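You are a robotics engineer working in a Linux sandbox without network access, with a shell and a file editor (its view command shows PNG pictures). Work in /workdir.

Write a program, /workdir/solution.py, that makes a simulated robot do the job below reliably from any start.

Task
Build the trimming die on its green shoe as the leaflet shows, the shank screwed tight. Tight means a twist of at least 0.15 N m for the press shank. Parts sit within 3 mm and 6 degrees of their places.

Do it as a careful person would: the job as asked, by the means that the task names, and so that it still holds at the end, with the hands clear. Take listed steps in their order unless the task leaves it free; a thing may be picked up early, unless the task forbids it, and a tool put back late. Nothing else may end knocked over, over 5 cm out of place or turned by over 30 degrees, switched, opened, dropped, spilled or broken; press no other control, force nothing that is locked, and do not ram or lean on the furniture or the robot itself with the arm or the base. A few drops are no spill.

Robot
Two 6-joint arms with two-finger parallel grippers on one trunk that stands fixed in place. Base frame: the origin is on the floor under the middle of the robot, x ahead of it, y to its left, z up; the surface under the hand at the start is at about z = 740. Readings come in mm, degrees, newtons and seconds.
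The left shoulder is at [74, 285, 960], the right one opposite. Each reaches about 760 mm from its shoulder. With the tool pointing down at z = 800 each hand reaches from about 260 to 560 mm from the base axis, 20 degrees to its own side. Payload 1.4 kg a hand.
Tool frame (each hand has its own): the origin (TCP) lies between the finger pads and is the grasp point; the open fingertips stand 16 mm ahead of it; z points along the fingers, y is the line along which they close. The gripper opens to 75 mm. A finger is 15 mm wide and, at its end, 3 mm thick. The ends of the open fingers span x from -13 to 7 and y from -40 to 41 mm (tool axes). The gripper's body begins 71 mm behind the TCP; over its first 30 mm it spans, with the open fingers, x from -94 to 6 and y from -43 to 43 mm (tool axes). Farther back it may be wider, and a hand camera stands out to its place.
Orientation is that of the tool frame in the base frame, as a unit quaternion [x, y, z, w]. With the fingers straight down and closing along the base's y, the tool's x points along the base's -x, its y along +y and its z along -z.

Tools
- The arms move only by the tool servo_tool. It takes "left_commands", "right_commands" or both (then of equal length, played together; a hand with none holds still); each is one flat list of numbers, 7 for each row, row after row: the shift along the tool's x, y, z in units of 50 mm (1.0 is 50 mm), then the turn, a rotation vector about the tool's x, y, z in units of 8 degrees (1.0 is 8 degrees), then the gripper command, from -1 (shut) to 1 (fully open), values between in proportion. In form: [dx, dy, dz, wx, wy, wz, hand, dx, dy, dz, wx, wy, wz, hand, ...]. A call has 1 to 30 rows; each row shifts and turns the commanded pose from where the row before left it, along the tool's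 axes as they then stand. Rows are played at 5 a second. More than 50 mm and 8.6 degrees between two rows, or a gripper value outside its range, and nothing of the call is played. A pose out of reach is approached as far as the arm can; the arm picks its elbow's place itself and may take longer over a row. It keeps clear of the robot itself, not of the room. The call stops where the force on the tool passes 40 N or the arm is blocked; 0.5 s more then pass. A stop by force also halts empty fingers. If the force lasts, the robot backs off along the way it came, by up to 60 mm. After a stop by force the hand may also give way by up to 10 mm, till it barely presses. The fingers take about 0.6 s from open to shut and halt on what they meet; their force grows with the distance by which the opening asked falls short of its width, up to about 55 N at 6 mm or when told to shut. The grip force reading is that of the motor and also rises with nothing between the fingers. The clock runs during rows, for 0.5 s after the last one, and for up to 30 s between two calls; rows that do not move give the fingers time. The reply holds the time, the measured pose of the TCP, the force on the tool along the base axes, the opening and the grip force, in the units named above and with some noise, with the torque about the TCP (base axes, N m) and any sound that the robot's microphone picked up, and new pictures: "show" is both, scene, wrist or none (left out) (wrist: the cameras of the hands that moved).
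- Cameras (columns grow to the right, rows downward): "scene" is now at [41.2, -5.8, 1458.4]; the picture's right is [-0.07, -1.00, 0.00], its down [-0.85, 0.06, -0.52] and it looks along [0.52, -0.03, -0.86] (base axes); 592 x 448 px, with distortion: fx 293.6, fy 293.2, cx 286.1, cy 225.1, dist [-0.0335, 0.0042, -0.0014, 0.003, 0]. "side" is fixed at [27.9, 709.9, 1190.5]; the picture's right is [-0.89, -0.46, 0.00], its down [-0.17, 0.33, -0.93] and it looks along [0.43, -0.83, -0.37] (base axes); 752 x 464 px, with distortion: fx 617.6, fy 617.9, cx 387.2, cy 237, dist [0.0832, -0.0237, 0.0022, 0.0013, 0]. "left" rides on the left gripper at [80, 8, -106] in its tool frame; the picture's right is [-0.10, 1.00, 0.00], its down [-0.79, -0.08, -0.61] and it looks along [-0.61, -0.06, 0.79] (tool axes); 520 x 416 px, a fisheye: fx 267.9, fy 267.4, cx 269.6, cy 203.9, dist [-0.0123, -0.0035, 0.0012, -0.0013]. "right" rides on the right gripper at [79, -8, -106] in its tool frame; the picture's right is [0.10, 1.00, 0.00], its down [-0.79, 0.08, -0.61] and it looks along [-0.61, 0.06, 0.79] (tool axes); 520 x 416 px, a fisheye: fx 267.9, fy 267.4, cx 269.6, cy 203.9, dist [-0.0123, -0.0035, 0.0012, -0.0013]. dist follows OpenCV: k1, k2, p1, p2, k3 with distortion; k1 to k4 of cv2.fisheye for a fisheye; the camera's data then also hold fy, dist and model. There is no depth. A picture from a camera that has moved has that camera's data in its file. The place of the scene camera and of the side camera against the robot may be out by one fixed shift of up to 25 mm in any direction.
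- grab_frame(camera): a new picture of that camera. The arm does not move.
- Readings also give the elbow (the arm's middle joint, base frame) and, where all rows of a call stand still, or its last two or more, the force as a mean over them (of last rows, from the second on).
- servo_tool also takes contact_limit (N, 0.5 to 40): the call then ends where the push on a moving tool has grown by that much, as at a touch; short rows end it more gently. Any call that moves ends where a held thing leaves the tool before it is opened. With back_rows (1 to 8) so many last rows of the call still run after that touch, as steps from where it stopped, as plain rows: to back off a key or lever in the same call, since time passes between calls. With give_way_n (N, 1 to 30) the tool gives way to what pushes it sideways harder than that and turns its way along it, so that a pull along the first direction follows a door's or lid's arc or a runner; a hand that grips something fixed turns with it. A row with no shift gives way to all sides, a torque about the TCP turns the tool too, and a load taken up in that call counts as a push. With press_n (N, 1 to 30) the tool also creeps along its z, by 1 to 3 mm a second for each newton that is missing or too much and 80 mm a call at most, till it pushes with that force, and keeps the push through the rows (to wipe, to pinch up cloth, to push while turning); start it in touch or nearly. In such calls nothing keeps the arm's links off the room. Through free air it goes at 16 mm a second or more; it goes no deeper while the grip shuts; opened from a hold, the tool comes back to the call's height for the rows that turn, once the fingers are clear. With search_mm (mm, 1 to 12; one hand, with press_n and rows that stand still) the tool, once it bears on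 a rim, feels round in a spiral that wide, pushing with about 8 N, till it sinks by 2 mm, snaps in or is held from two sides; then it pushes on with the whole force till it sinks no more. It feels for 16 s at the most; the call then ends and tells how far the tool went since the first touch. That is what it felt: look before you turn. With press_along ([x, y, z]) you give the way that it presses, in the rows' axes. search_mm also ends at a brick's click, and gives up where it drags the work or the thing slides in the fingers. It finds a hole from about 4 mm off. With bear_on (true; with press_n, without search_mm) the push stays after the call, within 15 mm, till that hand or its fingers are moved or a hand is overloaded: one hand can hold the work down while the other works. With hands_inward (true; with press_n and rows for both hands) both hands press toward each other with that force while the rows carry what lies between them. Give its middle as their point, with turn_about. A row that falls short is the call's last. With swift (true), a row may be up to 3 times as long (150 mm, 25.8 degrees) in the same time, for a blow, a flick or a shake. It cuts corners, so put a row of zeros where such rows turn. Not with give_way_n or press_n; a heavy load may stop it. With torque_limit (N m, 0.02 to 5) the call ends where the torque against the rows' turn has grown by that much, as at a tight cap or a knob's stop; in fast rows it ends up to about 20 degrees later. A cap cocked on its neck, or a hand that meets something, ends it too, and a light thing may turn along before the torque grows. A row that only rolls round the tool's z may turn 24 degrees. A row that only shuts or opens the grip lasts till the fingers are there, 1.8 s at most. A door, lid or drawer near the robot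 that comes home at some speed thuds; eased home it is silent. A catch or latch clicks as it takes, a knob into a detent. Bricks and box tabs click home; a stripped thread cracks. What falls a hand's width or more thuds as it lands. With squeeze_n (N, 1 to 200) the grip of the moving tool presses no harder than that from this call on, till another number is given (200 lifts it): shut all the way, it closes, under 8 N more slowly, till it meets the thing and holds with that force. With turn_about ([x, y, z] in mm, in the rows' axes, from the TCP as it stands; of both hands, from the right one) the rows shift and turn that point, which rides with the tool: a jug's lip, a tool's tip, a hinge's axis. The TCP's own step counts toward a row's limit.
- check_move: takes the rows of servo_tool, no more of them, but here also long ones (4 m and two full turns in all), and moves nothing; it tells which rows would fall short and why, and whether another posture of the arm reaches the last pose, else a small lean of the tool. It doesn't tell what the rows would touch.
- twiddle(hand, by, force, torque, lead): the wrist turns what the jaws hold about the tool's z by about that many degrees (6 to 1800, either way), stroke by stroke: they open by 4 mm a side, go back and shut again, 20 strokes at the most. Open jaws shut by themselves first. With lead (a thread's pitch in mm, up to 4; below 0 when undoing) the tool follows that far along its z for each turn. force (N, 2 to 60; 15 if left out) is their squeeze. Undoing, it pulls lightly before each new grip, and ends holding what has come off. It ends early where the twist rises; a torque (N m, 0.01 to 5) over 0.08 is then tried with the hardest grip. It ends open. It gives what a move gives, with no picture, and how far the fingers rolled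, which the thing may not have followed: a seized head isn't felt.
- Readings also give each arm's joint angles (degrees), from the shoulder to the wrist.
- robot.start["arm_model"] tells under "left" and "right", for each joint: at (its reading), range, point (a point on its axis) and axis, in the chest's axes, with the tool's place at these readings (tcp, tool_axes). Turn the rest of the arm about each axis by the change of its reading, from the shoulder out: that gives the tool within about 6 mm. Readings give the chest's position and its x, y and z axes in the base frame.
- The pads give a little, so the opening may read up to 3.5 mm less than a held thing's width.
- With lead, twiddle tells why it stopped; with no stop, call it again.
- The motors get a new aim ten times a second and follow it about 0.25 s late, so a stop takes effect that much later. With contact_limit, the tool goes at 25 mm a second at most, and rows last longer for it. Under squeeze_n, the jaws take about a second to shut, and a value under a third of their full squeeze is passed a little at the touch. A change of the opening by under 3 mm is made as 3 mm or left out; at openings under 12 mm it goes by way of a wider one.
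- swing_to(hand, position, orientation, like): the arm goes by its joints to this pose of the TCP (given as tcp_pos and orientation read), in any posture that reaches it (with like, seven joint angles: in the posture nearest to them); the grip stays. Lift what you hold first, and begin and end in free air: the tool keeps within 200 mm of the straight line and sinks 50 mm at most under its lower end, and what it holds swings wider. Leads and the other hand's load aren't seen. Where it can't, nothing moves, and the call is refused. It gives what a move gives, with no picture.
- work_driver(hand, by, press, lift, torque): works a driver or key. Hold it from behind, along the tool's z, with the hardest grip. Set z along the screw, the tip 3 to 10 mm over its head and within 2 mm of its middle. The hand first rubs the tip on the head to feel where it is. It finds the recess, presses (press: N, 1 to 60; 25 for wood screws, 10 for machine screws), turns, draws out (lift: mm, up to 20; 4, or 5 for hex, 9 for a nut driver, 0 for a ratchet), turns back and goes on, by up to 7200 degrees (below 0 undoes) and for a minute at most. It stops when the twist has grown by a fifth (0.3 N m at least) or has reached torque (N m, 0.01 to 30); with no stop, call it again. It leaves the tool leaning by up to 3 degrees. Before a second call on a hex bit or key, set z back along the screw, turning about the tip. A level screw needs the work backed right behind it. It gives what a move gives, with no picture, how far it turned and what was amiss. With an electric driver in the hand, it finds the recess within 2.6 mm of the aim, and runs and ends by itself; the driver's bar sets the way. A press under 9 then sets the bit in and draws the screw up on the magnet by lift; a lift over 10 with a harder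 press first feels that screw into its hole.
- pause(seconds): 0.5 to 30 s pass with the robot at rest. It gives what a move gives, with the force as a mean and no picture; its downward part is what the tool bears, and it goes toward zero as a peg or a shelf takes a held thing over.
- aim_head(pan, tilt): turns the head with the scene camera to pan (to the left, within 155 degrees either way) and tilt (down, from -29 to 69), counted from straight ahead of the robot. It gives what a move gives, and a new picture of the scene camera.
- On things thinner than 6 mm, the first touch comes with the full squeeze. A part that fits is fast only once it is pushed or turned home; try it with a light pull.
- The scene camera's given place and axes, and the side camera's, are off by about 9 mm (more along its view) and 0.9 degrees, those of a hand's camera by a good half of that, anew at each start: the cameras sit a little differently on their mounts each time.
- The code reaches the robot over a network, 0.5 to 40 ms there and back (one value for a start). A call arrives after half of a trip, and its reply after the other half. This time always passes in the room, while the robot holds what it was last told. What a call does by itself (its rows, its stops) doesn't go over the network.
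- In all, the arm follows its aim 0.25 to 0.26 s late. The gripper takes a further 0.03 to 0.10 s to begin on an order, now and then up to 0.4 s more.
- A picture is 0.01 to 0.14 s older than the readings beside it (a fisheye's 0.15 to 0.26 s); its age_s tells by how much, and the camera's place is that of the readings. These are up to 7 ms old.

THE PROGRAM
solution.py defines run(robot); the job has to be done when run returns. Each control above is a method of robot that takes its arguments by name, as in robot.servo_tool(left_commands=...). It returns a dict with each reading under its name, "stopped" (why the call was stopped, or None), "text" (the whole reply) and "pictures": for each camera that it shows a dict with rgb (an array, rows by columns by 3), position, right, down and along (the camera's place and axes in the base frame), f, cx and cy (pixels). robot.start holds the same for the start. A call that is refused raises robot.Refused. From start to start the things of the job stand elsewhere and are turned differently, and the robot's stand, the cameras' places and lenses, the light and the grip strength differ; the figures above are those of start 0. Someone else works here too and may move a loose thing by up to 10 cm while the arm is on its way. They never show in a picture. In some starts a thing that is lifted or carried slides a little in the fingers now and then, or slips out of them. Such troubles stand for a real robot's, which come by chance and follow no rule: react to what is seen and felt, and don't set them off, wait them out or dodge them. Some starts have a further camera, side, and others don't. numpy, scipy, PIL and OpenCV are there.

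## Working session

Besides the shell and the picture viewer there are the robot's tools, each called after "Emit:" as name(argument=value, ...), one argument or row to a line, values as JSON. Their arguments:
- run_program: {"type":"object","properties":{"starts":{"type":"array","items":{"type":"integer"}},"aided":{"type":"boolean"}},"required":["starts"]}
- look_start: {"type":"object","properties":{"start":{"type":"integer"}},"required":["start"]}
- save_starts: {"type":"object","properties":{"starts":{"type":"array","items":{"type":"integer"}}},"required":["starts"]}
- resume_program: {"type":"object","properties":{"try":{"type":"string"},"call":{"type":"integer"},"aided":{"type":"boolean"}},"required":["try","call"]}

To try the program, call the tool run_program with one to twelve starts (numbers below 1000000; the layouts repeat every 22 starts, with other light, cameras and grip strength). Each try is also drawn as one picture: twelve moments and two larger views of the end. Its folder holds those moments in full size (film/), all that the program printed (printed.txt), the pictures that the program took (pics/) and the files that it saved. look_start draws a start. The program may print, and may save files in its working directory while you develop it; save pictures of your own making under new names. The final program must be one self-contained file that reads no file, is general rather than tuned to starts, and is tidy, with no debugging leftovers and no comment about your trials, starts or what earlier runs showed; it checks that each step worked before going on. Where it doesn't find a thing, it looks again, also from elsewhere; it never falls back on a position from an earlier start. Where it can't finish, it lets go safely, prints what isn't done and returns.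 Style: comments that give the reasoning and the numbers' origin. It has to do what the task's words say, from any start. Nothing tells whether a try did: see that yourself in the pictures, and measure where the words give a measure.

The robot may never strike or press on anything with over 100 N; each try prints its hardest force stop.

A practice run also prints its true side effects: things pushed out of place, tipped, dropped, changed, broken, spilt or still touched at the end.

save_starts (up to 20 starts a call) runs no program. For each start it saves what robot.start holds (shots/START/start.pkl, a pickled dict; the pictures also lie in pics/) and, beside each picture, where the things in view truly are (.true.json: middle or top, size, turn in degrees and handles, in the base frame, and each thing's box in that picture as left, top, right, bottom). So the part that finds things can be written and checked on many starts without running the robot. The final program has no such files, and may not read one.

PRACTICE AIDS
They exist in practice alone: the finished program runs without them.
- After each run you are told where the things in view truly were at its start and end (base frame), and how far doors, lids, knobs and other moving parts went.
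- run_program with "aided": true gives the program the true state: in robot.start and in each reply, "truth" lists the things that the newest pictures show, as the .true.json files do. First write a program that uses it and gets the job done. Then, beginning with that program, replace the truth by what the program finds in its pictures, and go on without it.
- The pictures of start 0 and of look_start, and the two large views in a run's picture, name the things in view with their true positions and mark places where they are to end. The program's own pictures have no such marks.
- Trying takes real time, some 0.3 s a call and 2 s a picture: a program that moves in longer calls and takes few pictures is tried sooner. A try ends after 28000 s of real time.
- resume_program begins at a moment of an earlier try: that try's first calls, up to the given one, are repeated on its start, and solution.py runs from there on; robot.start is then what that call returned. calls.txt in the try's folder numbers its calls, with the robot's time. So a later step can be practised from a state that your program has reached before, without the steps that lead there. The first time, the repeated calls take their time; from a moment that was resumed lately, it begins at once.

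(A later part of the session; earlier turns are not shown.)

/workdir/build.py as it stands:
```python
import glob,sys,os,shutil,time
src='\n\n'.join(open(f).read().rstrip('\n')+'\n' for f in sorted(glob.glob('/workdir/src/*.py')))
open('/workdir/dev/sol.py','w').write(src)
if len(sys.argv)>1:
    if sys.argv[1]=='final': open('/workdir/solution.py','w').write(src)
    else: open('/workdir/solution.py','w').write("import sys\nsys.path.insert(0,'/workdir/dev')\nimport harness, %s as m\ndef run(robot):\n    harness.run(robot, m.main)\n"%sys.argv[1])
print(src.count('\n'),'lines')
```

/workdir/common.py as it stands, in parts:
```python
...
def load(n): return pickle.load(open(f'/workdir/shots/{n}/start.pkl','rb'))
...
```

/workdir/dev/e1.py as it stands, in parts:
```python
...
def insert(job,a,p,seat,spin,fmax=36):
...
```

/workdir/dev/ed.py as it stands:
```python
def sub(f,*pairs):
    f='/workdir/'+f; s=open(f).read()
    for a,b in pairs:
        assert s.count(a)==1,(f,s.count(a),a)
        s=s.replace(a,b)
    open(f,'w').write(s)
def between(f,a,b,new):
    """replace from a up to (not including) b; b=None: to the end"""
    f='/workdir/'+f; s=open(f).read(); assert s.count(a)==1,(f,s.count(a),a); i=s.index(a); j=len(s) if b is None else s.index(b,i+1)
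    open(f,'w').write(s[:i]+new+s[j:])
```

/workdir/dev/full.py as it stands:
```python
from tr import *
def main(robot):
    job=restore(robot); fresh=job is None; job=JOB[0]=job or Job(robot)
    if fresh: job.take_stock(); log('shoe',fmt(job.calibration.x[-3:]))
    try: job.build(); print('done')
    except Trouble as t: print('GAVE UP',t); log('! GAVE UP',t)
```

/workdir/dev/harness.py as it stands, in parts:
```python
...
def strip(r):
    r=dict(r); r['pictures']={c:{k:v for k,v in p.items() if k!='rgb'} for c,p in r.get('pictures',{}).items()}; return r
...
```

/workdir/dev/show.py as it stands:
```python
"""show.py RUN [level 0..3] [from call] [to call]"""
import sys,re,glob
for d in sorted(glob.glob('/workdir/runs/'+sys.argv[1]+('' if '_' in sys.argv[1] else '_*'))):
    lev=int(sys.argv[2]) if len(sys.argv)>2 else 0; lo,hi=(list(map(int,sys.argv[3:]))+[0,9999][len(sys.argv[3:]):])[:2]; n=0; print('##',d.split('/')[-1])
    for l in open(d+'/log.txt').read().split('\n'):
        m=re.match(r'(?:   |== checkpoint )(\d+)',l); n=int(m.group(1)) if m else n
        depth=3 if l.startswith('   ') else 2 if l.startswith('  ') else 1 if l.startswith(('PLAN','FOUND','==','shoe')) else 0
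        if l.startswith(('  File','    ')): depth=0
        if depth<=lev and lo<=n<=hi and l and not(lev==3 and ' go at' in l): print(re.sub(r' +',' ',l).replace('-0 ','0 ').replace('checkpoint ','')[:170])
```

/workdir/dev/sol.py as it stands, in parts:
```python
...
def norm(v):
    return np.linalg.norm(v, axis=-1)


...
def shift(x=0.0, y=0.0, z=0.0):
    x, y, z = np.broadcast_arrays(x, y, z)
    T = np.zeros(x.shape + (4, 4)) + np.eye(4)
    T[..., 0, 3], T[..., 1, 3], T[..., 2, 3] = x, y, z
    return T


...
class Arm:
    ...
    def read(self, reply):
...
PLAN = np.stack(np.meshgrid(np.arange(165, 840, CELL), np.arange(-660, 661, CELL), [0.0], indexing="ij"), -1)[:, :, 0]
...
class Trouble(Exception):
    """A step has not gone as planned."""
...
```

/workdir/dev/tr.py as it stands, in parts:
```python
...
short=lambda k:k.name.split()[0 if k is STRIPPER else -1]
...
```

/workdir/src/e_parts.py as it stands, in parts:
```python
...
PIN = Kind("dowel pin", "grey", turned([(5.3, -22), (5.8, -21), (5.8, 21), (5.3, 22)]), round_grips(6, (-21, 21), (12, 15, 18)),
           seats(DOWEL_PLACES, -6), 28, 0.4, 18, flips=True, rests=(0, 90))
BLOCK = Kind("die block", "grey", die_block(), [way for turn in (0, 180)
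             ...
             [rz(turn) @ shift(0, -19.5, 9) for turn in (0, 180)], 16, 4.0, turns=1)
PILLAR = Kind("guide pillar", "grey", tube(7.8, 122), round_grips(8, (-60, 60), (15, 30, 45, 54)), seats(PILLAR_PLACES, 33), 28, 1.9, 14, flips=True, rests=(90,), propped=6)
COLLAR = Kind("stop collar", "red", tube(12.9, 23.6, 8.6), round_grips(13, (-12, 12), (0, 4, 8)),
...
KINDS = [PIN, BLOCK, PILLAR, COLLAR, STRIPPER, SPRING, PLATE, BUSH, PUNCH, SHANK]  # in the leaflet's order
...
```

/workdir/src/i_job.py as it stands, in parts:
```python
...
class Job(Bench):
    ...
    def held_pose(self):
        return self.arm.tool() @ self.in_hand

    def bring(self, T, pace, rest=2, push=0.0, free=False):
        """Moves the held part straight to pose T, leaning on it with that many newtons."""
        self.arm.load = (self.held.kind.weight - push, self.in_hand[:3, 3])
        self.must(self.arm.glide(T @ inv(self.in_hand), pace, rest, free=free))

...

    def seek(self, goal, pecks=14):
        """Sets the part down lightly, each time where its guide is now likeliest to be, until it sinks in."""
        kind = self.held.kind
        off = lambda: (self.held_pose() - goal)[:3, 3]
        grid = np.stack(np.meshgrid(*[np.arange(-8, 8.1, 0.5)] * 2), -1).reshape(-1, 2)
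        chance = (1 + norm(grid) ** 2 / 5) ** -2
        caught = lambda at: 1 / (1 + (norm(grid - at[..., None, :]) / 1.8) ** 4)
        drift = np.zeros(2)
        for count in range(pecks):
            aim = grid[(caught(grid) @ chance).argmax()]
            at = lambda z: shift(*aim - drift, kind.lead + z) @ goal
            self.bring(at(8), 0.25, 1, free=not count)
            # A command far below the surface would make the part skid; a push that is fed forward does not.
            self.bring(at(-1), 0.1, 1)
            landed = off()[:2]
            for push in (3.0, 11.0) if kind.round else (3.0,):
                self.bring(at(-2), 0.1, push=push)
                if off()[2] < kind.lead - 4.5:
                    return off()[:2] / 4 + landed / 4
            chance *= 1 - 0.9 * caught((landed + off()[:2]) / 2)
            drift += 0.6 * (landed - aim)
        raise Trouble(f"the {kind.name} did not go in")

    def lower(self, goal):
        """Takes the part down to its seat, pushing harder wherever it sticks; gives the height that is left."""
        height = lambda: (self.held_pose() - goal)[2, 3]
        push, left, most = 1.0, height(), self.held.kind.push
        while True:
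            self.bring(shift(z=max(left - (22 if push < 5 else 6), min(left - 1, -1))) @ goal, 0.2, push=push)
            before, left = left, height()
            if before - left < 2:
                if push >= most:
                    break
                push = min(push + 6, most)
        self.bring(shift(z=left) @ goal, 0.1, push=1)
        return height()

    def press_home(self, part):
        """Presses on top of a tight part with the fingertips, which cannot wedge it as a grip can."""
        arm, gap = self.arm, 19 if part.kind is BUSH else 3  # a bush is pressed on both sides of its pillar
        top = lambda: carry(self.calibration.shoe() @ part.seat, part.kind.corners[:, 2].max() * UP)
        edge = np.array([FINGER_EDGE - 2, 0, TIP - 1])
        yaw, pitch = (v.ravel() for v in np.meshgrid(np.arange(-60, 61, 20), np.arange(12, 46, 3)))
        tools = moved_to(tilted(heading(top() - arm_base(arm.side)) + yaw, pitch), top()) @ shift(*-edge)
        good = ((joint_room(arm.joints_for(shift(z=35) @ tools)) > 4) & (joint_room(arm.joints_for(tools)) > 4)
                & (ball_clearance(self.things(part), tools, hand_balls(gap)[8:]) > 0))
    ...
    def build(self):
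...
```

```bash
cd /workdir && for s in 1 7 9 11 12 13 14; do echo "# $s"; python3 dev/show.py 029_start$s 2 | grep -E "^(PLAN|!| left| pressed)" | sed -E 's/PLAN (\w+) (.) cost ([0-9]+) at \[[^]]*\] tilt ([0-9]+) grip \[[^]]*\] pitch ([0-9\/]+) (seat|to).*/\n\1(\2 t\4 p\5 \6)/; s/ left / L/; s/ pressed / P/' | tr -d '\n' | sed -E 's/(pin|block|pillar|collar|stripper|spring|plate|bush|punch|shank)\(/ | \1(/g' | fold -w 230; echo; done
```

```text
# 1
 | pin(r t0 p0/0 seat) L19.0 P1.5 | pin(r t0 p24/24 seat) L0.9 | pin(r t1 p37/36 seat) L8.9 P1.5 | pin(r t1 p42/42 seat) L-0.8 | block(r t0 p18/18 seat) L-0.1 | block(r t1 p36/36 seat) L3.4 | pillar(r t0 p30/30 seat) L-1.2 | pilla
r(r t0 p48/48 seat) L-2.5 | collar(r t0 p24/24 seat) L1.3 | collar(l t0 p48/48 seat) L0.4 | stripper(l t0 p42/42 seat) L1.1 | spring(r t0 p30/30 seat) L-0.2 | spring(l t1 p30/30 seat) L0.7 | plate(l t0 p48/48 seat) L0.5 | bush(r t
1 p6/6 seat) L3.6 P2.0 | bush(l t0 p24/24 seat) L2.1 P3.0 | punch(r t1 p18/18 seat) L3.4 | shank(r t88 p20/108 to) | shank(r t90 p36/54 seat)! TROUBLE 541 the press shank is not between the fingers | shank(r t89 p35/54 seat) L5.5
# 7
 | pin(l t1 p1/0 seat) L-0.1 | pin(l t1 p23/24 seat) L-1.5 | pin(r t1 p37/36 seat) L20.1 P1.2 | pin(r t1 p41/42 seat) L18.9 P1.7 | block(l t0 p18/18 seat) L0.8 | block(l t16 p27/18 seat) L1.0 | pillar(r t0 p30/30 seat) L-0.8 | pil
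lar(r t0 p48/48 seat) L4.7 P1.5 | collar(r t0 p36/36 seat) L0.5 | collar(r t0 p48/48 seat) L-0.7 | stripper(l t0 p12/12 seat)! stop in go 370 stopped in row 17 (left hand): the held thing Lthe tool; the commanded pose is now the m
easured one! TROUBLE 370 the arm did not get there: stopped in row 17 (left hand): the held thing Lthe tool; the commanded pose is now the measured one | stripper(l t6 p17/12 seat) L0.4 | spring(l t1 p29/30 seat) L-0.3 | spring(r 
t1 p30/30 seat) L-0.6 | plate(l t0 p18/18 seat)! TROUBLE 453 the punch plate is not between the fingers | plate(l t1 p18/18 seat) L0.6 | bush(l t1 p7/6 seat) L1.7 P2.3 | bush(r t66 p20/84 seat) L1.8 P2.8 | punch(l t2 p13/12 seat) 
L1.1 | shank(l t87 p33/54 seat)! stop in go 578 out of reach! TROUBLE 578 the arm did not get there: out of reach | shank(l t87 p33/54 seat)! stop in go 580 out of reach! TROUBLE 580 the arm did not get there: out of reach | shank
(l t87 p33/54 seat)! stop in go 582 out of reach! TROUBLE 582 the arm did not get there: out of reach | shank(l t87 p33/54 seat)! stop in go 584 out of reach! TROUBLE 584 the arm did not get there: out of reach | shank(l t87 p33/5
4 seat)! stop in go 586 out of reach! TROUBLE 586 the arm did not get there: out of reach | shank(l t87 p33/54 seat)! stop in go 588 out of reach! TROUBLE 588 the arm did not get there: out of reach | shank(l t87 p33/54 seat)! sto
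p in go 590 out of reach! GAVE UP the arm did not get there: out of reach
# 9
 | pin(r t0 p0/0 seat) L1.1 | pin(r t1 p24/24 seat) L0.1 | pin(r t1 p1/0 seat) L-0.8 | pin(r t0 p36/36 seat) L-0.1 | block(r t1 p23/24 seat) L0.5 | block(l t12 p15/20 seat)! TROUBLE 252 the die block did not go in | block(r t0 p18
/18 seat) L0.0 | pillar(r t0 p30/30 seat) L-1.6 | pillar(r t0 p30/30 seat) L-1.2 | collar(r t0 p24/24 seat) L0.9 | collar(r t1 p49/48 seat) L0.5 | stripper(l t0 p42/42 seat) L2.3 | spring(r t1 p30/30 seat) L0.8 | spring(r t1 p29/3
0 seat) L-0.2 | plate(l t0 p48/48 seat) L1.0 | bush(r t1 p7/6 seat) L1.4 P2.3 | bush(l t0 p24/24 seat) L1.7 P2.7 | punch(r t1 p6/6 seat) L1.4 | shank(r t68 p38/30 seat) L4.3
# 11
 | pin(r t1 p23/24 seat) L1.1 | pin(l t0 p36/36 seat) L21.0 P5.6 | pin(r t1 p25/24 seat) L-0.7 | pin(l t1 p35/36 seat) L10.3! stop in press_home 234 stopped in row 2 (left hand): the force on the tool passed its limit at 40 N (the
 readings are from after the stop); the commanded pose is now th! TROUBLE 234 the arm did not get there: stopped in row 2 (left hand): the force on the tool passed its limit at 40 N (the readings are from after the stop); the comm
ande | block(l t0 p18/18 seat)! TROUBLE 234 no clear way for the arm | block(l t0 p18/18 seat)! TROUBLE 234 no clear way for the arm | block(l t0 p18/18 seat)! TROUBLE 234 no clear way for the arm | block(l t0 p18/18 seat)! TROUBL
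E 234 no clear way for the arm | block(l t0 p18/18 seat)! TROUBLE 234 no clear way for the arm | block(l t0 p18/18 seat)! TROUBLE 234 no clear way for the arm | block(l t0 p18/18 seat)! TROUBLE 234 no clear way for the arm | block
(l t0 p18/18 seat)! GAVE UP no clear way for the arm
# 12
 | pin(r t1 p36/36 seat) L8.1 P1.8 | pin(r t1 p36/36 seat) L20.7 P0.0 | pin(r t1 p36/36 seat) L19.9 P0.5 | pin(r t1 p42/42 seat) L20.3! stop in press_home 262 stopped in row 3 (right hand): the force on the tool passed its limit a
t 106 N (the readings are from after the stop); the commanded pose is now ! TROUBLE 262 the arm did not get there: stopped in row 3 (right hand): the force on the tool passed its limit at 106 N (the readings are from after the sto
p); the comman | block(l t12 p31/24 seat) L0.9 | block(l t1 p30/30 seat)! TROUBLE 335 the die block did not go in | block(l t0 p42/42 seat) L0.2 | pillar(r t0 p30/30 seat)! TROUBLE 366 the guide pillar is not where it was | pillar
(r t1 p31/30 seat) L-6.6 | pillar(r t0 p48/48 seat) L-1.8 | collar(r t0 p24/24 seat) L0.9 | collar(l t1 p49/48 seat) L0.3 | stripper(l t1 p36/36 seat) L11.3 | spring(r t1 p23/24 seat) L5.0 | spring(r t1 p49/48 seat) L11.5 | plate(
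l t1 p36/36 seat) L7.7PLAN bush none! TROUBLE 553 the guide bush is out of reachPLAN bush none! TROUBLE 553 the guide bush is out of reachPLAN bush none! TROUBLE 553 the guide bush is out of reachPLAN bush none! TROUBLE 553 the gu
ide bush is out of reachPLAN bush none! TROUBLE 553 the guide bush is out of reachPLAN bush none! GAVE UP the guide bush is out of reach
# 13
 | pin(l t1 p1/0 seat) L-0.4 | pin(r t1 p24/24 seat) L-1.2 | pin(r t1 p35/36 seat) L16.9! stop in press_home 164 stopped in row 5 (right hand): the force on the tool passed its limit at 40 N (the readings are from after the stop);
 the commanded pose is now t! TROUBLE 164 the arm did not get there: stopped in row 5 (right hand): the force on the tool passed its limit at 40 N (the readings are from after the stop); the command | pin(r t0 p36/36 seat) L18.5 P
1.3 | block(l t0 p18/18 seat) L1.4 | block(l t1 p18/18 seat)! TROUBLE 274 the die block did not go in | block(l t0 p18/18 seat)! TROUBLE 334 the die block did not go in | block(l t0 p18/18 seat)! TROUBLE 394 the die block did not 
go in | block(l t0 p18/18 seat) L-0.5 | pillar(r t0 p30/30 seat) L-1.0 | pillar(r t0 p48/48 seat) L-1.8 | collar(r t1 p18/18 seat) L1.1 | collar(r t1 p48/48 seat)! TROUBLE 487 no clear way for the arm | collar(r t1 p48/48 seat)! T
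ROUBLE 487 no clear way for the arm | collar(r t1 p48/48 seat)! TROUBLE 487 no clear way for the arm | collar(r t1 p48/48 seat)! TROUBLE 487 no clear way for the arm | collar(r t1 p48/48 seat)! GAVE UP no clear way for the arm
# 14
 | pin(l t1 p1/0 seat) L13.5 P1.7 | pin(r t0 p24/24 seat) L14.8 P2.2 | pin(r t1 p37/36 seat) L16.1! stop in press_home 186 stopped in row 4 (right hand): the force on the tool passed its limit at 40 N (the readings are from after 
the stop); the commanded pose is now t! TROUBLE 186 the arm did not get there: stopped in row 4 (right hand): the force on the tool passed its limit at 40 N (the readings are from after the stop); the command | pin(l t0 p36/36 sea
t) L19.4! stop in press_home 219 stopped in row 4 (left hand): the force on the tool passed its limit at 40 N (the readings are from after the stop); the commanded pose is now th! TROUBLE 219 the arm did not get there: stopped in 
row 4 (left hand): the force on the tool passed its limit at 40 N (the readings are from after the stop); the commande | block(l t0 p18/18 seat)! TROUBLE 219 no clear way for the arm | block(l t0 p18/18 seat)! TROUBLE 219 no clear
 way for the arm | block(l t0 p18/18 seat)! TROUBLE 219 no clear way for the arm | block(l t0 p18/18 seat)! TROUBLE 219 no clear way for the arm | block(l t0 p18/18 seat)! TROUBLE 219 no clear way for the arm | block(l t0 p18/18 s
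eat)! TROUBLE 219 no clear way for the arm | block(l t0 p18/18 seat)! GAVE UP no clear way for the arm
```

```bash
cd /workdir && f(){ python3 dev/show.py 029_start$1 3 $2 $3 | grep -E "press_home at|lower at|left|check_seat" | cut -c1-125; }; f 11 160 176; f 11 218 234; f 13 150 164; f 14 172 186;  f 12 250 262
```

```text
 160 l press_home at [34.5 22.6 54.3] miss [-2.4 -1.0 2.0 -0.3 0.3 -0.2] load -10 F [0 0 12] gap 3.5 
 161 l press_home at [34.2 22.6 53.9] miss [-2.7 -1.0 1.7 -0.5 0.5 -0.1] load -16 F [-2 1 18] gap 3.5 
 162 l press_home at [35.5 22.4 53.4] miss [-1.4 -1.2 1.5 -0.5 0.1 -0.1] load -21 F [-1 0 21] gap 3.5 
 163 l press_home at [37.6 23.2 52.2] miss [0.7 -0.4 0.8 -0.3 -0.2 0.1] load -25 F [-1 0 24] gap 3.5 
 164 l press_home at [37.5 23.3 49.8] miss [0.6 -0.3 -0.4 -0.1 -0.4 0.1] load -29 F [-3 1 29] gap 3.5 
 165 l press_home at [37.6 23.5 49.5] miss [0.7 0 1.7 0 -0.4 0.2] load -29 F [-1 0 29] gap 3.5 
 166 l press_home at [37.1 23.6 50.9] miss [0.2 0.0 3.5 -0.2 -0.3 0.1] load -33 F [-2 1 34] gap 3.5 
 167 l press_home at [39.4 27.5 37.3] miss [2.5 3.9 -3.9 0.8 -0.5 -0.2] load -2 F [0 0 -0] gap 3.5 
 168 l press_home at [36.0 23.8 65.7] miss [-0.9 0.2 -1.0 0.1 0.0 -0.4] load 0 F [0 -1 -2] gap 3.5 
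 fit check_seat pin pic 11 shoe 0.76/186 score 0.57/30 moved [0.4 0.3 -2.2 -0.9 0.3 0.0] TRUE[0.5 0.5 0.6] tilt 2/1
 218 l lower at [36.2 -26.7 2.6] miss [-1.7 -1.4 4.0 -0.4 0.4 0.1] load -18 F [-1 0 19] gap 10.5 
 219 l lower at [36.7 -27.4 4.3] miss [-1.2 -2.2 1.7 -0.5 0.6 0.3] load -1 F [0 -1 -3] gap 10.5 
 left 10.3
 fit check_seat pin pic 21 shoe 0.72/176 score 0.33/35 moved [0 -0.3 1.1 0.5 0.7 0] TRUE[1.6 -0.7 -0.4] tilt 2/1
 225 l press_home at [36.8 -26.1 49.8] miss [-0.2 0.3 -0.2 -0.1 -0.1 -0.2] load 0 F [0 0 1] gap 3.1 
 226 l press_home at [37.0 -25.8 44.7] miss [0 0.7 2.7 0.0 -0.1 0.2] load 0 F [-3 2 2] gap 3.1 
 227 l press_home at [36.6 -25.8 44.6] miss [-0.4 0.6 1.9 0.0 0.0 -0.1] load -4 F [-1 1 5] gap 3.1 
 228 l press_home at [36.5 -25.9 44.4] miss [-0.5 0.6 1.9 0.0 0.1 -0.1] load -10 F [0 0 12] gap 3.1 
 229 l press_home at [37.5 -24.3 41.8] miss [0.4 2.2 -0.6 0.5 -0.1 -0.1] load -16 F [-2 0 15] gap 3.1 
 230 l press_home at [37.2 -24.0 39.7] miss [0.2 2.5 -0.1 0.5 -0.1 -0.1] load -16 F [-4 0 16] gap 3.1 
 231 l press_home at [37.3 -24.5 36.9] miss [0.3 2.0 -0.8 0.5 -0.2 -0.1] load -16 F [-1 -2 15] gap 3.1 
 232 l press_home at [37.1 -24.4 36.6] miss [0.1 2.0 1.7 0.5 -0.2 -0.1] load -16 F [-1 1 16] gap 3.1 
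 234 l press_home at [35.6 -25.4 37.6] miss [-1.4 1.0 3.0 0.3 0.2 -0.1] load -21 F [0 0 3] gap 3.1 STOP stopped in row 2 (lef
! stop in press_home 234 stopped in row 2 (left hand): the force on the tool passed its limit at 40 N (the readings are from 
! TROUBLE 234 the arm did not get there: stopped in row 2 (left hand): the force on the tool passed its limit at 40 N (the re
 150 r lower at [-36.4 -28.1 10.9] miss [1.4 -3.0 -0.3 -0.4 -0.5 0] load -1 F [0 0 -1] gap 10.5 
 left 16.9
 fit check_seat pin pic 15 shoe 0.76/189 score 0.40/37 moved [0.3 -0.1 2.5 0.9 -0.5 0] TRUE[0.8 0.6 -1.4] tilt 5/1
 156 r press_home at [-40.4 -23.9 54.2] miss [-2.4 1.2 -2.5 0.6 0.1 0.2] load 0 F [5 4 0] gap 2.8 
 157 r press_home at [-39.6 -24.7 51.4] miss [-1.7 0.4 2.7 0.2 0.1 0.2] load 0 F [2 0 -0] gap 2.8 
 158 r press_home at [-39.6 -24.6 51.5] miss [-1.7 0.5 2.1 0.1 0.0 0.2] load -4 F [-2 -1 5] gap 2.8 
 159 r press_home at [-39.8 -24.4 51.8] miss [-1.9 0.7 2.2 0.3 0.3 0.2] load -10 F [0 1 14] gap 2.8 
 160 r press_home at [-40.0 -24.2 52.1] miss [-2.1 0.9 2.4 0.2 0.5 0.1] load -16 F [0 0 18] gap 2.8 
 161 r press_home at [-43.1 -19.5 44.4] miss [-5.2 5.6 -5.7 1.4 1.3 0.1] load -21 F [0 -1 21] gap 3.1 
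 162 r press_home at [-42.8 -19.9 44.1] miss [-4.9 5.2 1.7 1.2 1.2 0.1] load -21 F [0 -1 20] gap 3.1 
 164 r press_home at [-40.8 -24.7 40.1] miss [-2.8 0.4 -2.0 0.7 0.8 0.0] load -25 F [6 5 3] gap 3.1 STOP stopped in row 5 (ri
 fit check_seat pin pic 17 shoe 0.71/190 score 0.48/36 moved [-0.3 0.1 1.7 -0.5 0.7 -0.1] TRUE[1.1 1.1 -1.8] tilt 4/1
 176 r press_home at [-36.8 -25.9 59.8] miss [1.1 -0.8 3.9 -0.2 -0.2 -0.3] load 0 F [0 0 1] gap 2.7 
 177 r press_home at [-34.8 -27.4 54.5] miss [3.1 -2.3 6.6 -0.9 -0.6 0.0] load 0 F [3 2 -0] gap 2.7 
 178 r press_home at [-37.1 -25.2 50.5] miss [0.8 -0.1 -2.0 0.2 0.2 0.1] load -4 F [-5 -3 2] gap 2.7 
 179 r press_home at [-36.9 -25.3 50.5] miss [1.0 -0.2 2.0 0.1 0.1 0.1] load -4 F [2 2 2] gap 2.7 
 180 r press_home at [-36.9 -25.7 50.0] miss [1.0 -0.6 1.5 0.2 -0.2 0.1] load -10 F [3 3 9] gap 2.7 
 181 r press_home at [-36.7 -25.7 49.7] miss [1.2 -0.6 1.7 0.2 -0.1 0.3] load -16 F [0 0 12] gap 2.7 
 182 r press_home at [-39.2 -23.0 47.4] miss [-1.2 2.1 -0.3 0.7 0.5 0.4] load -21 F [1 0 19] gap 2.7 
 183 r press_home at [-39.1 -23.0 47.2] miss [-1.2 2.1 1.8 0.7 0.5 0.4] load -21 F [1 1 19] gap 2.7 
 184 r press_home at [-38.4 -23.2 47.0] miss [-0.5 1.9 1.9 0.2 0.7 0.2] load -25 F [-2 0 23] gap 2.7 
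 186 r press_home at [-33.3 -28.7 45.1] miss [4.6 -3.6 0.1 -0.8 -0.4 0.2] load -29 F [0 0 2] gap 2.7 STOP stopped in row 4 (r
 fit check_seat pin pic 23 shoe 0.80/140 score 0.36/39 moved [0.2 -0.3 1.8 1.3 -0.8 0] TRUE[2.1 0.5 -2.1] tilt 8/2
 255 r press_home at [35.0 -21.6 59.0] miss [-0.1 -0.4 -0.4 0.1 0.1 0.1] load 0 F [-1 -1 1] gap 3.5 
 256 r press_home at [35.2 -21.2 52.7] miss [0.0 0 1.3 0.1 0.1 0.0] load 0 F [0 0 3] gap 3.5 
 257 r press_home at [34.4 -20.2 51.2] miss [-0.8 0.9 0.5 0.1 0.4 0.5] load -4 F [4 3 4] gap 3.5 
 258 r press_home at [32.7 -17.0 47.9] miss [-2.5 4.1 -1.3 1.0 0.9 0.1] load -10 F [-2 -2 12] gap 3.5 
 259 r press_home at [32.6 -17.1 47.4] miss [-2.6 4.1 1.5 0.9 0.9 0.1] load -10 F [-6 -3 13] gap 3.5 
 260 r press_home at [32.5 -15.1 45.9] miss [-2.6 6.1 0.5 1.3 1.0 0] load -16 F [-2 0 19] gap 3.5 
 262 r press_home at [22.7 0.6 19.9] miss [-12.4 21.8 -24.0 5.5 3.7 -0.1] load -21 F [-1 -1 4] gap 3.5 STOP stopped in row 3 
```

```bash
cd /workdir && cat dev/ed.py && cat > tmp/ed2.py <<'EOF'
import sys; sys.path.insert(0,'dev')
from ed import *
J='src/i_job.py'
between(J,'    def seek(self','    def press_home(self','''    def seek(self, goal, pecks=14):
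        """Sets the part down lightly, each time where its guide is now likeliest to be, until it sinks in."""
        kind = self.held.kind
        off = lambda: (self.held_pose() - goal)[:3, 3]
        grid = np.stack(np.meshgrid(*[np.arange(-8, 8.1, 0.5)] * 2), -1).reshape(-1, 2)
        chance = (1 + norm(grid) ** 2 / 5) ** -2
        caught = lambda at: 1 / (1 + (norm(grid - at[..., None, :]) / 1.8) ** 4)
        drift = np.zeros(2)
        for count in range(pecks):
            aim = grid[(caught(grid) @ chance).argmax()]
            at = lambda z: shift(*aim - drift, kind.lead + z) @ goal
            self.bring(at(8), 0.25, 1, free=not count)
            if count and off()[2] < kind.lead - 1:  # it is caught and will not come up
                return landed / 2
            # A command far below the surface would make the part skid; a push that is fed forward does not.
            self.bring(at(-1), 0.1, 1)
            landed = off()[:2]
            for push in (3.0, 10.0, 16.0) if kind.round else (3.0,):
                before = off()[2]
                self.bring(at(-2), 0.1, push=push)
                if off()[2] < kind.lead - 4.5:
                    return off()[:2] / 4 + landed / 4
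                if push > 3 and before - off()[2] < 0.7:
                    break
            chance *= 1 - 0.9 * caught((landed + off()[:2]) / 2)
            drift += 0.6 * (landed - aim)
        raise Trouble(f"the {kind.name} did not go in")

    def lower(self, goal):
        """Takes the part down to its seat, pushing harder wherever it sticks; gives the height that is left."""
        kind = self.held.kind
        off = lambda: (self.held_pose() - goal)[:3, 3]
        push, stride = (max(kind.weight - self.arm.load[0], 8), 3) if kind.push > 20 else (1.0, 22)
        left, aside = off()[2], np.zeros(2)
        while True:
            self.bring(shift(*aside, max(left - stride, min(left - 1, -1))) @ goal, 0.2, push=push)
            before, left = left, off()[2]
            aside = np.clip(aside - 0.5 * off()[:2], -4, 4)
            if before - left < 1:
                if push >= (kind.push if left > 0.5 else 0.7 * kind.push):
                    break
                push, stride = min(push + 3, kind.push), 3
        self.bring(shift(z=left) @ goal, 0.1, push=1)
        return off()[2]

''')
sub('src/e_parts.py',('28, 0.4, 18, flips','28, 0.4, 33, flips'),('28, 1.9, 14, flips','28, 1.9, 27, flips'))
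sub('dev/full.py',("    try: job.build()","    until=open('/workdir/dev/until.txt').read().strip()\n    if until: del KINDS[[short(k) for k in KINDS].index(until)+1:]; Job.tighten=lambda *a:1/0\n    try: job.build()"))
EOF
python3 tmp/ed2.py; echo pin > dev/until.txt; python3 build.py full
cat > dev/sum.sh <<'EOF'
#!/bin/bash
# one paragraph per start
cd /workdir
for d in runs/$1*; do b=$(basename $d); echo -n "# ${b#*start}: "; python3 dev/show.py $b 2 | grep -E "^(PLAN|!| left| pressed|[A-Za-z]*Error)" | grep -v "^! stop in" | sed -E 's/PLAN (\w+) (.) cost ([0-9]+) at \[[^]]*\] tilt ([0-9]+) grip \[[^]]*\] pitch ([0-9]+)\/[0-9]+ (seat|to).*/|\1(\2 t\4 p\5 \6)/; s/ seat\)/)/; s/ t[01] / /; s/^ left /L/; s/^ pressed / P/; s/! TROUBLE/ !/; s/the arm did not get there: (stopped in row [0-9]+ \(\w+ hand\): )?//; s/\(the readings.*//; s/; the commanded.*//; s/ZeroDivisionError.*//' | uniq | tr -d '\n'; echo; done
EOF
chmod +x dev/sum.sh
```

```text
def sub(f,*pairs):
    f='/workdir/'+f; s=open(f).read()
    for a,b in pairs:
        assert s.count(a)==1,(f,s.count(a),a)
        s=s.replace(a,b)
    open(f,'w').write(s)
def between(f,a,b,new):
    """replace from a up to (not including) b; b=None: to the end"""
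    f='/workdir/'+f; s=open(f).read(); assert s.count(a)==1,(f,s.count(a),a); i=s.index(a); j=len(s) if b is None else s.index(b,i+1)
    open(f,'w').write(s[:i]+new+s[j:])
1899 lines
```

Emit:
run_program(
  starts=[11,12,13,14],
  aided=true,
)

```text
start 11: the program ran to its end; ended at 396 s after 213 calls; force stops 0; side effects: none; picture: runs/030_start11/film.png
truly, at the start (base frame, mm): die shoe middle [473.0, 59.0, 768.0], turned 99.0 degrees; dowel pin middle [569.0, -28.0, 774.0], turned -45.0 degrees; dowel pin middle [263.0, -197.0, 762.0], turned 37.0 degrees; dowel pin middle [376.0, -348.0, 774.0], turned -125.0 degrees; dowel pin middle [313.0, -311.0, 774.0], turned 99.0 degrees; die block middle [337.0, 301.0, 761.0], turned 93.0 degrees; guide pillar middle [546.0, -185.0, 819.0], turned -90.0 degrees; stop collar middle [604.0, -247.0, 752.0], turned 52.0 degrees; die spring middle [364.0, -403.0, 754.0], turned -81.0 degrees; guide bush middle [280.0, 44.0, 749.0], turned 76.0 degrees; die block middle [361.0, 95.0, 761.0], turned 101.0 degrees; guide pillar middle [546.0, -285.0, 819.0], turned -90.0 degrees; stop collar middle [287.0, -235.0, 752.0], turned 78.0 degrees; die spring middle [353.0, -203.0, 766.0], turned -115.0 degrees; guide bush middle [271.0, 116.0, 749.0], turned 170.0 degrees; stripper plate middle [435.0, 290.0, 764.0], turned -90.0 degrees
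truly, at the end (base frame, mm): die shoe middle [473.0, 59.0, 768.0], turned 99.0 degrees; dowel pin middle [492.0, 101.0, 779.0], turned -35.0 degrees; dowel pin middle [442.0, 93.0, 778.0], turned 90.0 degrees; dowel pin middle [504.0, 25.0, 778.0], turned -135.0 degrees; dowel pin middle [454.0, 18.0, 781.0], turned -26.0 degrees; die block middle [337.0, 301.0, 761.0], turned 93.0 degrees; guide pillar middle [546.0, -185.0, 819.0], turned -90.0 degrees; stop collar middle [604.0, -247.0, 752.0], turned 52.0 degrees; die spring middle [364.0, -403.0, 754.0], turned -81.0 degrees; guide bush middle [280.0, 44.0, 749.0], turned 76.0 degrees; die block middle [361.0, 95.0, 761.0], turned 101.0 degrees; guide pillar middle [546.0, -285.0, 819.0], turned -90.0 degrees; stop collar middle [287.0, -235.0, 752.0], turned 78.0 degrees; die spring middle [353.0, -203.0, 766.0], turned -115.0 degrees; guide bush middle [271.0, 116.0, 749.0], turned 170.0 degrees; stripper plate middle [435.0, 290.0, 764.0], turned -90.0 degrees
in build
    self.tighten(self.of_kind(SHANK, built=True)[0])
                 ~~~~~~~~~~~~~~~~~~~~~~~~~~~~~~~^^^
IndexError: list index out of range

calls 213 clock 395.7 cpu 30 MB 366

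start 12: the program ran to its end; ended at 340 s after 192 calls; force stops 0; side effects: none; picture: runs/030_start12/film.png
truly, at the start (base frame, mm): die shoe middle [530.0, 30.0, 768.0], turned -90.0 degrees; dowel pin middle [447.0, -110.0, 774.0], turned -33.0 degrees; dowel pin middle [604.0, -383.0, 762.0], turned -19.0 degrees; dowel pin middle [570.0, -110.0, 774.0], turned 177.0 degrees; dowel pin middle [328.0, -318.0, 762.0], turned -26.0 degrees; die block middle [334.0, 83.0, 756.0], turned -73.0 degrees; guide pillar middle [596.0, -185.0, 819.0], turned -90.0 degrees; stop collar middle [522.0, -109.0, 764.0], turned 57.0 degrees; die spring middle [551.0, -400.0, 754.0], turned 174.0 degrees; guide bush middle [320.0, -7.0, 749.0], turned 155.0 degrees; die block middle [365.0, 408.0, 761.0], turned -71.0 degrees; guide pillar middle [596.0, -285.0, 819.0], turned -90.0 degrees; stop collar middle [362.0, -138.0, 764.0], turned -98.0 degrees; die spring middle [428.0, -325.0, 766.0], turned 110.0 degrees; guide bush middle [382.0, -351.0, 761.0], turned -93.0 degrees; stripper plate middle [485.0, 290.0, 764.0], turned -90.0 degrees
truly, at the end (base frame, mm): die shoe middle [530.0, 30.0, 768.0], turned -90.0 degrees; dowel pin middle [505.0, -8.0, 778.0], turned -35.0 degrees; dowel pin middle [555.0, 68.0, 778.0], turned 14.0 degrees; dowel pin middle [505.0, 68.0, 778.0], turned -148.0 degrees; dowel pin middle [555.0, -8.0, 780.0], turned -60.0 degrees; die block middle [334.0, 83.0, 756.0], turned -73.0 degrees; guide pillar middle [596.0, -185.0, 819.0], turned -90.0 degrees; stop collar middle [522.0, -109.0, 764.0], turned 57.0 degrees; die spring middle [551.0, -400.0, 754.0], turned 174.0 degrees; guide bush middle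 [320.0, -7.0, 749.0], turned 155.0 degrees; die block middle [365.0, 408.0, 761.0], turned -71.0 degrees; guide pillar middle [596.0, -285.0, 819.0], turned -90.0 degrees; stop collar middle [362.0, -138.0, 764.0], turned -99.0 degrees; die spring middle [428.0, -325.0, 766.0], turned 110.0 degrees; guide bush middle [382.0, -351.0, 761.0], turned -93.0 degrees; stripper plate middle [485.0, 290.0, 764.0], turned -90.0 degrees
in build
    self.tighten(self.of_kind(SHANK, built=True)[0])
                 ~~~~~~~~~~~~~~~~~~~~~~~~~~~~~~~^^^
IndexError: list index out of range

calls 192 clock 339.6 cpu 34 MB 344

start 13: the program ran to its end; ended at 372 s after 203 calls; force stops 0; side effects: none; picture: runs/030_start13/film.png
truly, at the start (base frame, mm): die shoe middle [480.0, 30.0, 768.0], turned -90.0 degrees; dowel pin middle [386.0, -122.0, 774.0], turned 107.0 degrees; dowel pin middle [277.0, -265.0, 762.0], turned -36.0 degrees; dowel pin middle [272.0, -343.0, 762.0], turned 178.0 degrees; dowel pin middle [394.0, 11.0, 774.0], turned 74.0 degrees; die block middle [316.0, 392.0, 761.0], turned -95.0 degrees; guide pillar middle [546.0, -185.0, 819.0], turned -90.0 degrees; stop collar middle [273.0, -308.0, 752.0], turned 78.0 degrees; die spring middle [352.0, -71.0, 766.0], turned -12.0 degrees; guide bush middle [310.0, 0.0, 761.0], turned -16.0 degrees; die block middle [310.0, 229.0, 761.0], turned -29.0 degrees; guide pillar middle [546.0, -285.0, 819.0], turned -90.0 degrees; stop collar middle [443.0, -274.0, 764.0], turned -144.0 degrees; die spring middle [337.0, -391.0, 754.0], turned 35.0 degrees; guide bush middle [430.0, -345.0, 761.0], turned -105.0 degrees; stripper plate middle [435.0, 290.0, 764.0], turned -90.0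 degrees
truly, at the end (base frame, mm): die shoe middle [480.0, 30.0, 768.0], turned -90.0 degrees; dowel pin middle [505.0, -8.0, 779.0], turned 53.0 degrees; dowel pin middle [505.0, 68.0, 778.0], turned -61.0 degrees; dowel pin middle [455.0, -8.0, 778.0], turned -178.0 degrees; dowel pin middle [455.0, 68.0, 778.0], turned -89.0 degrees; die block middle [316.0, 392.0, 761.0], turned -95.0 degrees; guide pillar middle [546.0, -185.0, 819.0], turned -90.0 degrees; stop collar middle [273.0, -308.0, 752.0], turned 78.0 degrees; die spring middle [352.0, -71.0, 766.0], turned -12.0 degrees; guide bush middle [310.0, 0.0, 761.0], turned -16.0 degrees; die block middle [310.0, 229.0, 761.0], turned -29.0 degrees; guide pillar middle [546.0, -285.0, 819.0], turned -90.0 degrees; stop collar middle [443.0, -274.0, 764.0], turned -144.0 degrees; die spring middle [337.0, -391.0, 754.0], turned 35.0 degrees; guide bush middle [430.0, -345.0, 761.0], turned -105.0 degrees; stripper plate middle [435.0, 290.0, 764.0], turned -90.0 degrees
in build
    self.tighten(self.of_kind(SHANK, built=True)[0])
                 ~~~~~~~~~~~~~~~~~~~~~~~~~~~~~~~^^^
IndexError: list index out of range

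calls 203 clock 372.1 cpu 30 MB 347

start 14: the program ran to its end; ended at 396 s after 214 calls; force stops 0; side effects: none; picture: runs/030_start14/film.png
truly, at the start (base frame, mm): die shoe middle [483.0, 63.0, 768.0], turned 83.0 degrees; dowel pin middle [262.0, 93.0, 762.0], turned 78.0 degrees; dowel pin middle [430.0, -220.0, 774.0], turned -96.0 degrees; dowel pin middle [362.0, -300.0, 774.0], turned 115.0 degrees; dowel pin middle [258.0, -213.0, 762.0], turned 65.0 degrees; die block middle [301.0, 398.0, 761.0], turned -148.0 degrees; guide pillar middle [549.0, -124.0, 819.0], turned -89.0 degrees; stop collar middle [290.0, 45.0, 752.0], turned -143.0 degrees; die spring middle [415.0, -293.0, 766.0], turned 43.0 degrees; guide bush middle [426.0, -168.0, 761.0], turned -96.0 degrees; die block middle [338.0, 253.0, 761.0], turned -57.0 degrees; guide pillar middle [550.0, -224.0, 819.0], turned -89.0 degrees; stop collar middle [367.0, 159.0, 764.0], turned 81.0 degrees; die spring middle [266.0, -151.0, 754.0], turned 47.0 degrees; guide bush middle [352.0, -184.0, 761.0], turned -52.0 degrees; stripper plate middle [433.0, 349.0, 764.0], turned -89.0 degrees
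truly, at the end (base frame, mm): die shoe middle [483.0, 63.0, 768.0], turned 83.0 degrees; dowel pin middle [463.0, 103.0, 778.0], turned 111.0 degrees; dowel pin middle [503.0, 22.0, 778.0], turned -18.0 degrees; dowel pin middle [454.0, 28.0, 778.0], turned -55.0 degrees; dowel pin middle [513.0, 97.0, 778.0], turned 127.0 degrees; die block middle [300.0, 398.0, 761.0], turned -148.0 degrees; guide pillar middle [549.0, -125.0, 819.0], turned -89.0 degrees; stop collar middle [290.0, 45.0, 752.0], turned -143.0 degrees; die spring middle [415.0, -293.0, 766.0], turned 43.0 degrees; guide bush middle [426.0, -168.0, 761.0], turned -96.0 degrees; die block middle [338.0, 253.0, 761.0], turned -57.0 degrees; guide pillar middle [550.0, -224.0, 819.0], turned -89.0 degrees; stop collar middle [367.0, 159.0, 764.0], turned 81.0 degrees; die spring middle [266.0, -151.0, 754.0], turned 47.0 degrees; guide bush middle [352.0, -184.0, 761.0], turned -52.0 degrees; stripper plate middle [433.0, 349.0, 764.0], turned -89.0 degrees
in build
    self.tighten(self.of_kind(SHANK, built=True)[0])
                 ~~~~~~~~~~~~~~~~~~~~~~~~~~~~~~~^^^
IndexError: list index out of range

calls 214 clock 395.5 cpu 32 MB 361
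```

```bash
cd /workdir && dev/sum.sh 030; python3 - <<'EOF'
import re,glob
for d in sorted(glob.glob('/workdir/runs/030_*')):
    print('#',d[-7:]); s=''
    for l in open(d+'/log.txt'):
        m=re.match(r'   (\d+) . (lower|press_home) at \[(.*?)\] miss \[(.*?)\] load (-?\d+)',l)
        if m: s+=' %s%.0f@%d'%('P' if m[2][0]=='p' else '',float(m[3].split()[2])+6,-int(m[5]))
        if 'check_seat' in l: s+=' |'+re.sub(r'.*moved \[\S+ \S+ (\S+).*TRUE\[\S+ \S+ (\S+)\](.*)\n',r'moved \1 err \2\3',l)
        if l.startswith('PLAN') and s: print(s); s=''
    print(s)
EOF
```

```text
# 11: |pin(r p24)L-0.0|pin(l p36)L-0.2|pin(r p36)L0.2|pin(l p36)L0.1IndexError: list index out of range
# 12: |pin(r p37)L0.5|pin(r p36)L-0.8|pin(r p37)L0.6|pin(r p43)L0.7IndexError: list index out of range
# 13: |pin(l p0)L-0.8|pin(r p24)L-0.3|pin(r p36)L0.6|pin(r p36)L0.7IndexError: list index out of range
# 14: |pin(l p0)L-0.9|pin(r p24)L-0.4|pin(r p36) ! 140 the held thing left the tool|pin(r p37)L-0.9|pin(l p36)L-0.3IndexError: list index out of range
# start11
 19@8 18@8 16@11 15@11 15@14 15@17 15@20 13@23 13@23 14@26 9@29 9@29 -0@32 -1@32 0@1 |moved -8.6 err 11.6 tilt 1/0
 18@16 17@16 16@16 15@16 10@19 5@19 2@19 0@19 1@19 -2@22 -3@22 -4@22 -5@22 -3@25 -0@1 |moved 0.6 err -0.6 tilt 1/1
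 18@16 12@16 7@16 2@16 0@16 0@16 -0@19 0@22 -4@25 -4@25 0@1 |moved 0.6 err -0.8 tilt 1/1
 17@10 16@10 15@10 14@13 14@13 12@16 11@16 10@16 8@16 7@16 7@16 4@19 -2@19 -2@19 -1@22 0@25 0@1 |moved 1.0 err 0 tilt 0/1
# start12
 23@10 20@13 20@13 19@16 16@19 10@19 7@19 3@19 4@19 0@22 0@22 -4@25 -4@25 0@1 |moved 0.0 err -0.5 tilt 1/1
 23@10 23@13 19@16 19@16 17@19 17@19 9@22 4@22 2@22 -1@22 -1@22 -3@25 -5@25 -6@25 -1@1 |moved 2.6 err -0.6 tilt 0/1
 23@10 20@13 20@13 19@16 19@19 12@22 4@22 0@22 0@22 -1@25 -3@25 -4@25 1@1 |moved -0.1 err -0.5 tilt 1/1
 17@16 15@16 15@16 8@19 1@19 0@19 1@22 -4@25 -4@25 1@1 |moved -0.2 err -0.4 tilt 0/1
# start13
 17@8 17@8 14@11 12@11 11@11 8@14 5@14 2@14 -1@14 -2@14 -2@17 -2@20 -2@23 -3@26 -1@1 |moved 0.3 err -0.3 tilt 0/1
 20@10 19@10 18@13 18@13 10@16 2@16 0@16 0@16 0@19 0@22 -1@25 -0@1 |moved -9.1 err 9.1 tilt 1/1
 23@8 23@11 22@14 20@14 20@14 20@17 14@20 6@20 2@20 2@20 -3@23 -3@23 -2@26 1@1 |moved 1.2 err -0.7 tilt 1/1
 21@10 21@10 18@13 12@13 4@13 2@13 2@13 2@16 2@19 2@22 -2@25 -3@25 1@1 |moved -0.5 err -0.2 tilt 0/1
# start14
 24@8 21@11 21@11 21@14 19@17 18@17 15@20 10@20 5@20 0@20 -0@20 -0@23 -1@26 -1@1 |moved 0.7 err -0.7 tilt 0/0
 21@10 20@13 17@16 17@16 16@19 16@19 6@22 -1@22 -1@22 -2@25 -0@1 |moved -10.1 err 10.1 tilt 0/1
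 21@10 18@13 18@13 16@16 16@16 12@19 6@19 -2@19 -3@19 -3@19 -3@22 -6@25 -6@25 -1@1 |moved 0.2 err -0.2 tilt 0/1
 18@10 16@10 16@10 16@13 15@16 11@16 6@16 1@16 0@16 -1@19 0@19 -0@22 -3@25 -4@25 -0@1 |moved 0.0 err 0 tilt 0/0
```

```bash
cd /workdir && python3 dev/show.py 030_start11 2 | grep -E "PLAN|held check|check_seat" | uniq | head -4;  python3 dev/show.py 030_start11 3 | grep lower | head -15 | tail -8 | cut -c1-120; python3 dev/show.py 030_start12 2 | grep -E "PLAN|held check|check_seat" | uniq | head -6 | tail -3; python3 dev/show.py 030_start12 3 | grep lower | head -29 | tail -8 | cut -c1-120;  python3 dev/show.py 030_start14 2 | grep -E "check_seat"
```

```text
PLAN pin r cost 11 at [319 -309 776] tilt 1 grip [3 0 25] pitch 24/24 seat
 held check_hold pin TRUE[-1.0 -0.3 2.4] tilt 1/0
 fit check_seat pin pic 5 shoe 0.68/173 score 0.83/30 moved [0.1 0.8 -8.6 0.2 -0.2 0.0] TRUE[0.1 0.6 11.6] tilt 1/0
PLAN pin l cost 11 at [268 -195 764] tilt 1 grip [-5 0 24] pitch 36/36 seat
 107 r lower at [-39.1 24.7 7.1] miss [-2.3 -0.6 1.6 -0.2 0.3 -0.3] load -23 F [2 0 22] gap 10.8 
 108 r lower at [-38.6 24.0 7.4] miss [-2.2 -0.7 3.3 -0.2 0.4 -0.2] load -23 F [0 -1 23] gap 10.5 
 109 r lower at [-38.0 24.0 7.5] miss [-1.8 -0.6 3.1 -0.2 0.4 -0.1] load -26 F [2 1 26] gap 10.5 
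 110 r lower at [-39.2 25.1 3.4] miss [-2.7 0.6 -1.0 -0.1 0.4 0] load -29 F [-1 -2 28] gap 10.5 
 111 r lower at [-38.7 25.2 2.9] miss [-2.6 1.4 2.5 0.2 0.8 -0.1] load -29 F [-1 -2 29] gap 10.5 
 112 r lower at [-37.7 25.5 -6.5] miss [-1.8 2.5 -6.4 0.6 0.9 0.0] load -32 F [-1 0 30] gap 10.8 
 113 r lower at [-37.6 25.5 -7.2] miss [-1.4 3.3 0.2 0.3 0.6 0] load -32 F [0 3 30] gap 10.8 
 114 r lower at [-38.6 24.1 -6.0] miss [-0.3 0.4 1.2 -0.2 0.4 -0.1] load -1 F [1 4 1] gap 10.5 
PLAN pin r cost 11 at [330 -315 764] tilt 1 grip [-5 0 24] pitch 36/36 seat
 held check_hold pin TRUE[0.2 0.2 -0.4] tilt 1/1
 fit check_seat pin pic 10 shoe 0.77/224 score 0.44/27 moved [-0.2 0 2.6 -0.9 -0.5 0] TRUE[-0.5 -0.1 -0.6] tilt 0/1
 126 r lower at [-37.4 -24.2 -1.8] miss [2.1 3.8 -1.5 0.5 0.2 0.3] load -22 F [0 1 20] gap 10.4 
 127 r lower at [-37.3 -24.1 -4.3] miss [2.5 4.5 0.5 0.4 0.1 0.3] load -22 F [0 2 22] gap 10.4 
 128 r lower at [-37.3 -24.3 -6.7] miss [2.9 4.9 0.3 0.4 0.2 0.6] load -22 F [-2 0 21] gap 10.4 
 129 r lower at [-37.4 -24.3 -7.1] miss [3.2 4.9 0.6 0.4 0.2 0.5] load -22 F [-2 0 22] gap 10.4 
 130 r lower at [-37.4 -24.3 -8.6] miss [3.5 5.0 -0.5 0.7 0.2 0.6] load -25 F [-1 1 25] gap 10.4 
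 131 r lower at [-38.0 -23.4 -11.1] miss [3.3 5.9 -1.5 0.7 0.2 0.6] load -25 F [0 2 26] gap 10.4 
 132 r lower at [-38.0 -23.2 -12.1] miss [3.3 6.1 0.0 0.6 0.2 0.6] load -25 F [-1 2 27] gap 10.4 
 133 r lower at [-38.5 -24.9 -6.8] miss [-0.4 0.4 5.2 -0.5 -0.5 0.1] load -1 F [-2 -1 -0] gap 10.4 
 fit check_seat pin pic 5 shoe 0.68/185 score 0.54/28 moved [-0.5 0 0.7 -0.1 -0.3 0.0] TRUE[0.2 0.7 -0.7] tilt 0/0
 fit check_seat pin pic 10 shoe 0.77/161 score 0.72/30 moved [-0.1 -1.3 -10.1 -0.9 -0.2 -0.1] TRUE[-1.7 -0.1 10.1] tilt 0/1
 fit check_seat pin pic 16 shoe 0.73/200 score 0.43/27 moved [-0.5 -0.3 0.2 -0.2 -0.7 0] TRUE[-0.4 0.4 -0.2] tilt 0/1
 fit check_seat pin pic 21 shoe 0.77/171 score 0.41/27 moved [0.3 0 0.0 -0.4 -0.2 0.0] TRUE[0.4 -0.9 0] tilt 0/0
```

```bash
cd /workdir && for s in 1 7 9; do python3 dev/show.py 029_start$s 3 | awk '/PLAN bush/{f=1} /PLAN punch/{f=0} f' | python3 -c "
import sys,re
s=''
for l in sys.stdin:
    m=re.match(r' (\d+) . (seek|lower|press_home) at \[(.*?)\] miss \[(.*?)\] load (-?\d+)',l)
    if m: s+=' %s%.0f@%d'%(m[2][0],float(m[3].split()[2])-69,-int(m[5]))
    if 'check_seat' in l: s+=' |'+re.sub(r'.*moved \[\S+ \S+ (\S+).*TRUE\[\S+ \S+ (\S+)\](.*)\n',r'moved \1 err \2\3',l)
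    if 'held check' in l: s+=re.sub(r'.*TRUE','',l.strip())
    if l.startswith('PLAN') and s: print(s); s=''
print(s)"; done
```

```text
[-1.1 -0.2 -2.4] tilt 1/0[-1.1 -0.2 -2.4] tilt 1/0 s41@0 s33@0 s28@3 l9@1 l6@1 l6@1 l4@7 l3@13 l3@14 l4@1 |moved -1.0 err -1.6 tilt 1/1 p38@0 p28@0 p27@4 p27@10 p27@16 p27@21 p27@25 p25@29 p24@29 p27@2 p62@0 |moved -0.7 err -0.3 tilt 0/1
[-0.4 -0.5 -0.4] tilt 1/0[-0.4 -0.5 -0.4] tilt 1/0 s45@0 s34@0 s20@3 l6@1 l4@1 l4@7 l2@13 l2@13 l2@14 l2@1 |moved -0.7 err -0.4 tilt 1/0 p40@0 p28@0 p29@4 p28@10 p28@16 p27@21 p27@25 p27@29 p28@33 p28@2 p56@0 |moved -1.6 err -0.4 tilt 0/1
[0.1 0.2 -0.9] tilt 2/0[0.1 0.2 -0.9] tilt 2/0 s41@0 s32@0 s29@3 l6@1 l4@1 l2@7 l1@13 l1@14 l2@1 |moved 0.4 err -1.2 tilt 1/1 p33@0 p29@0 p28@4 p27@10 p27@16 p26@21 p26@25 p26@29 p25@33 p27@2 p61@0 |moved -0.2 err -1.1 tilt 0/1
[-1.9 -0.5 -1.0] tilt 2/0[-1.9 -0.5 -1.0] tilt 2/0 s41@0 s34@0 s26@3 l8@1 l8@1 l4@7 l3@7 l3@13 l3@14 l2@1 |moved 0.5 err -1.3 tilt 0/0 p36@0 p28@0 p28@4 p29@10 p29@16 p27@21 p27@25 p27@29 p29@33 p27@2 p60@0 |moved -1.0 err -0.8 tilt 0/1
[-0.6 0.0 -0.8] tilt 1/1[-0.6 0.0 -0.8] tilt 1/1 s42@0 s36@0 s26@3 l6@1 l6@1 l5@7 l3@13 l2@13 l1@14 l1@1 |moved 1.0 err -1.4 tilt 0/0 p34@0 p27@0 p27@4 p27@10 p27@16 p26@21 p26@25 p24@29 p25@29 p27@2 p60@0 |moved 0.3 err -1.6 tilt 0/0
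[-1.4 0.7 0.9] tilt 1/0[-1.4 0.7 0.9] tilt 1/0 s36@0 s36@0 s30@3 s6@11 l5@1 l3@7 l2@13 l2@14 l2@1 |moved -0.5 err 0.8 tilt 1/2 p37@0 p29@0 p29@4 p29@10 p28@16 p27@21 p27@25 p26@29 p27@33 p27@2 p59@0 |moved -1.9 err 0.2 tilt 0/1
```

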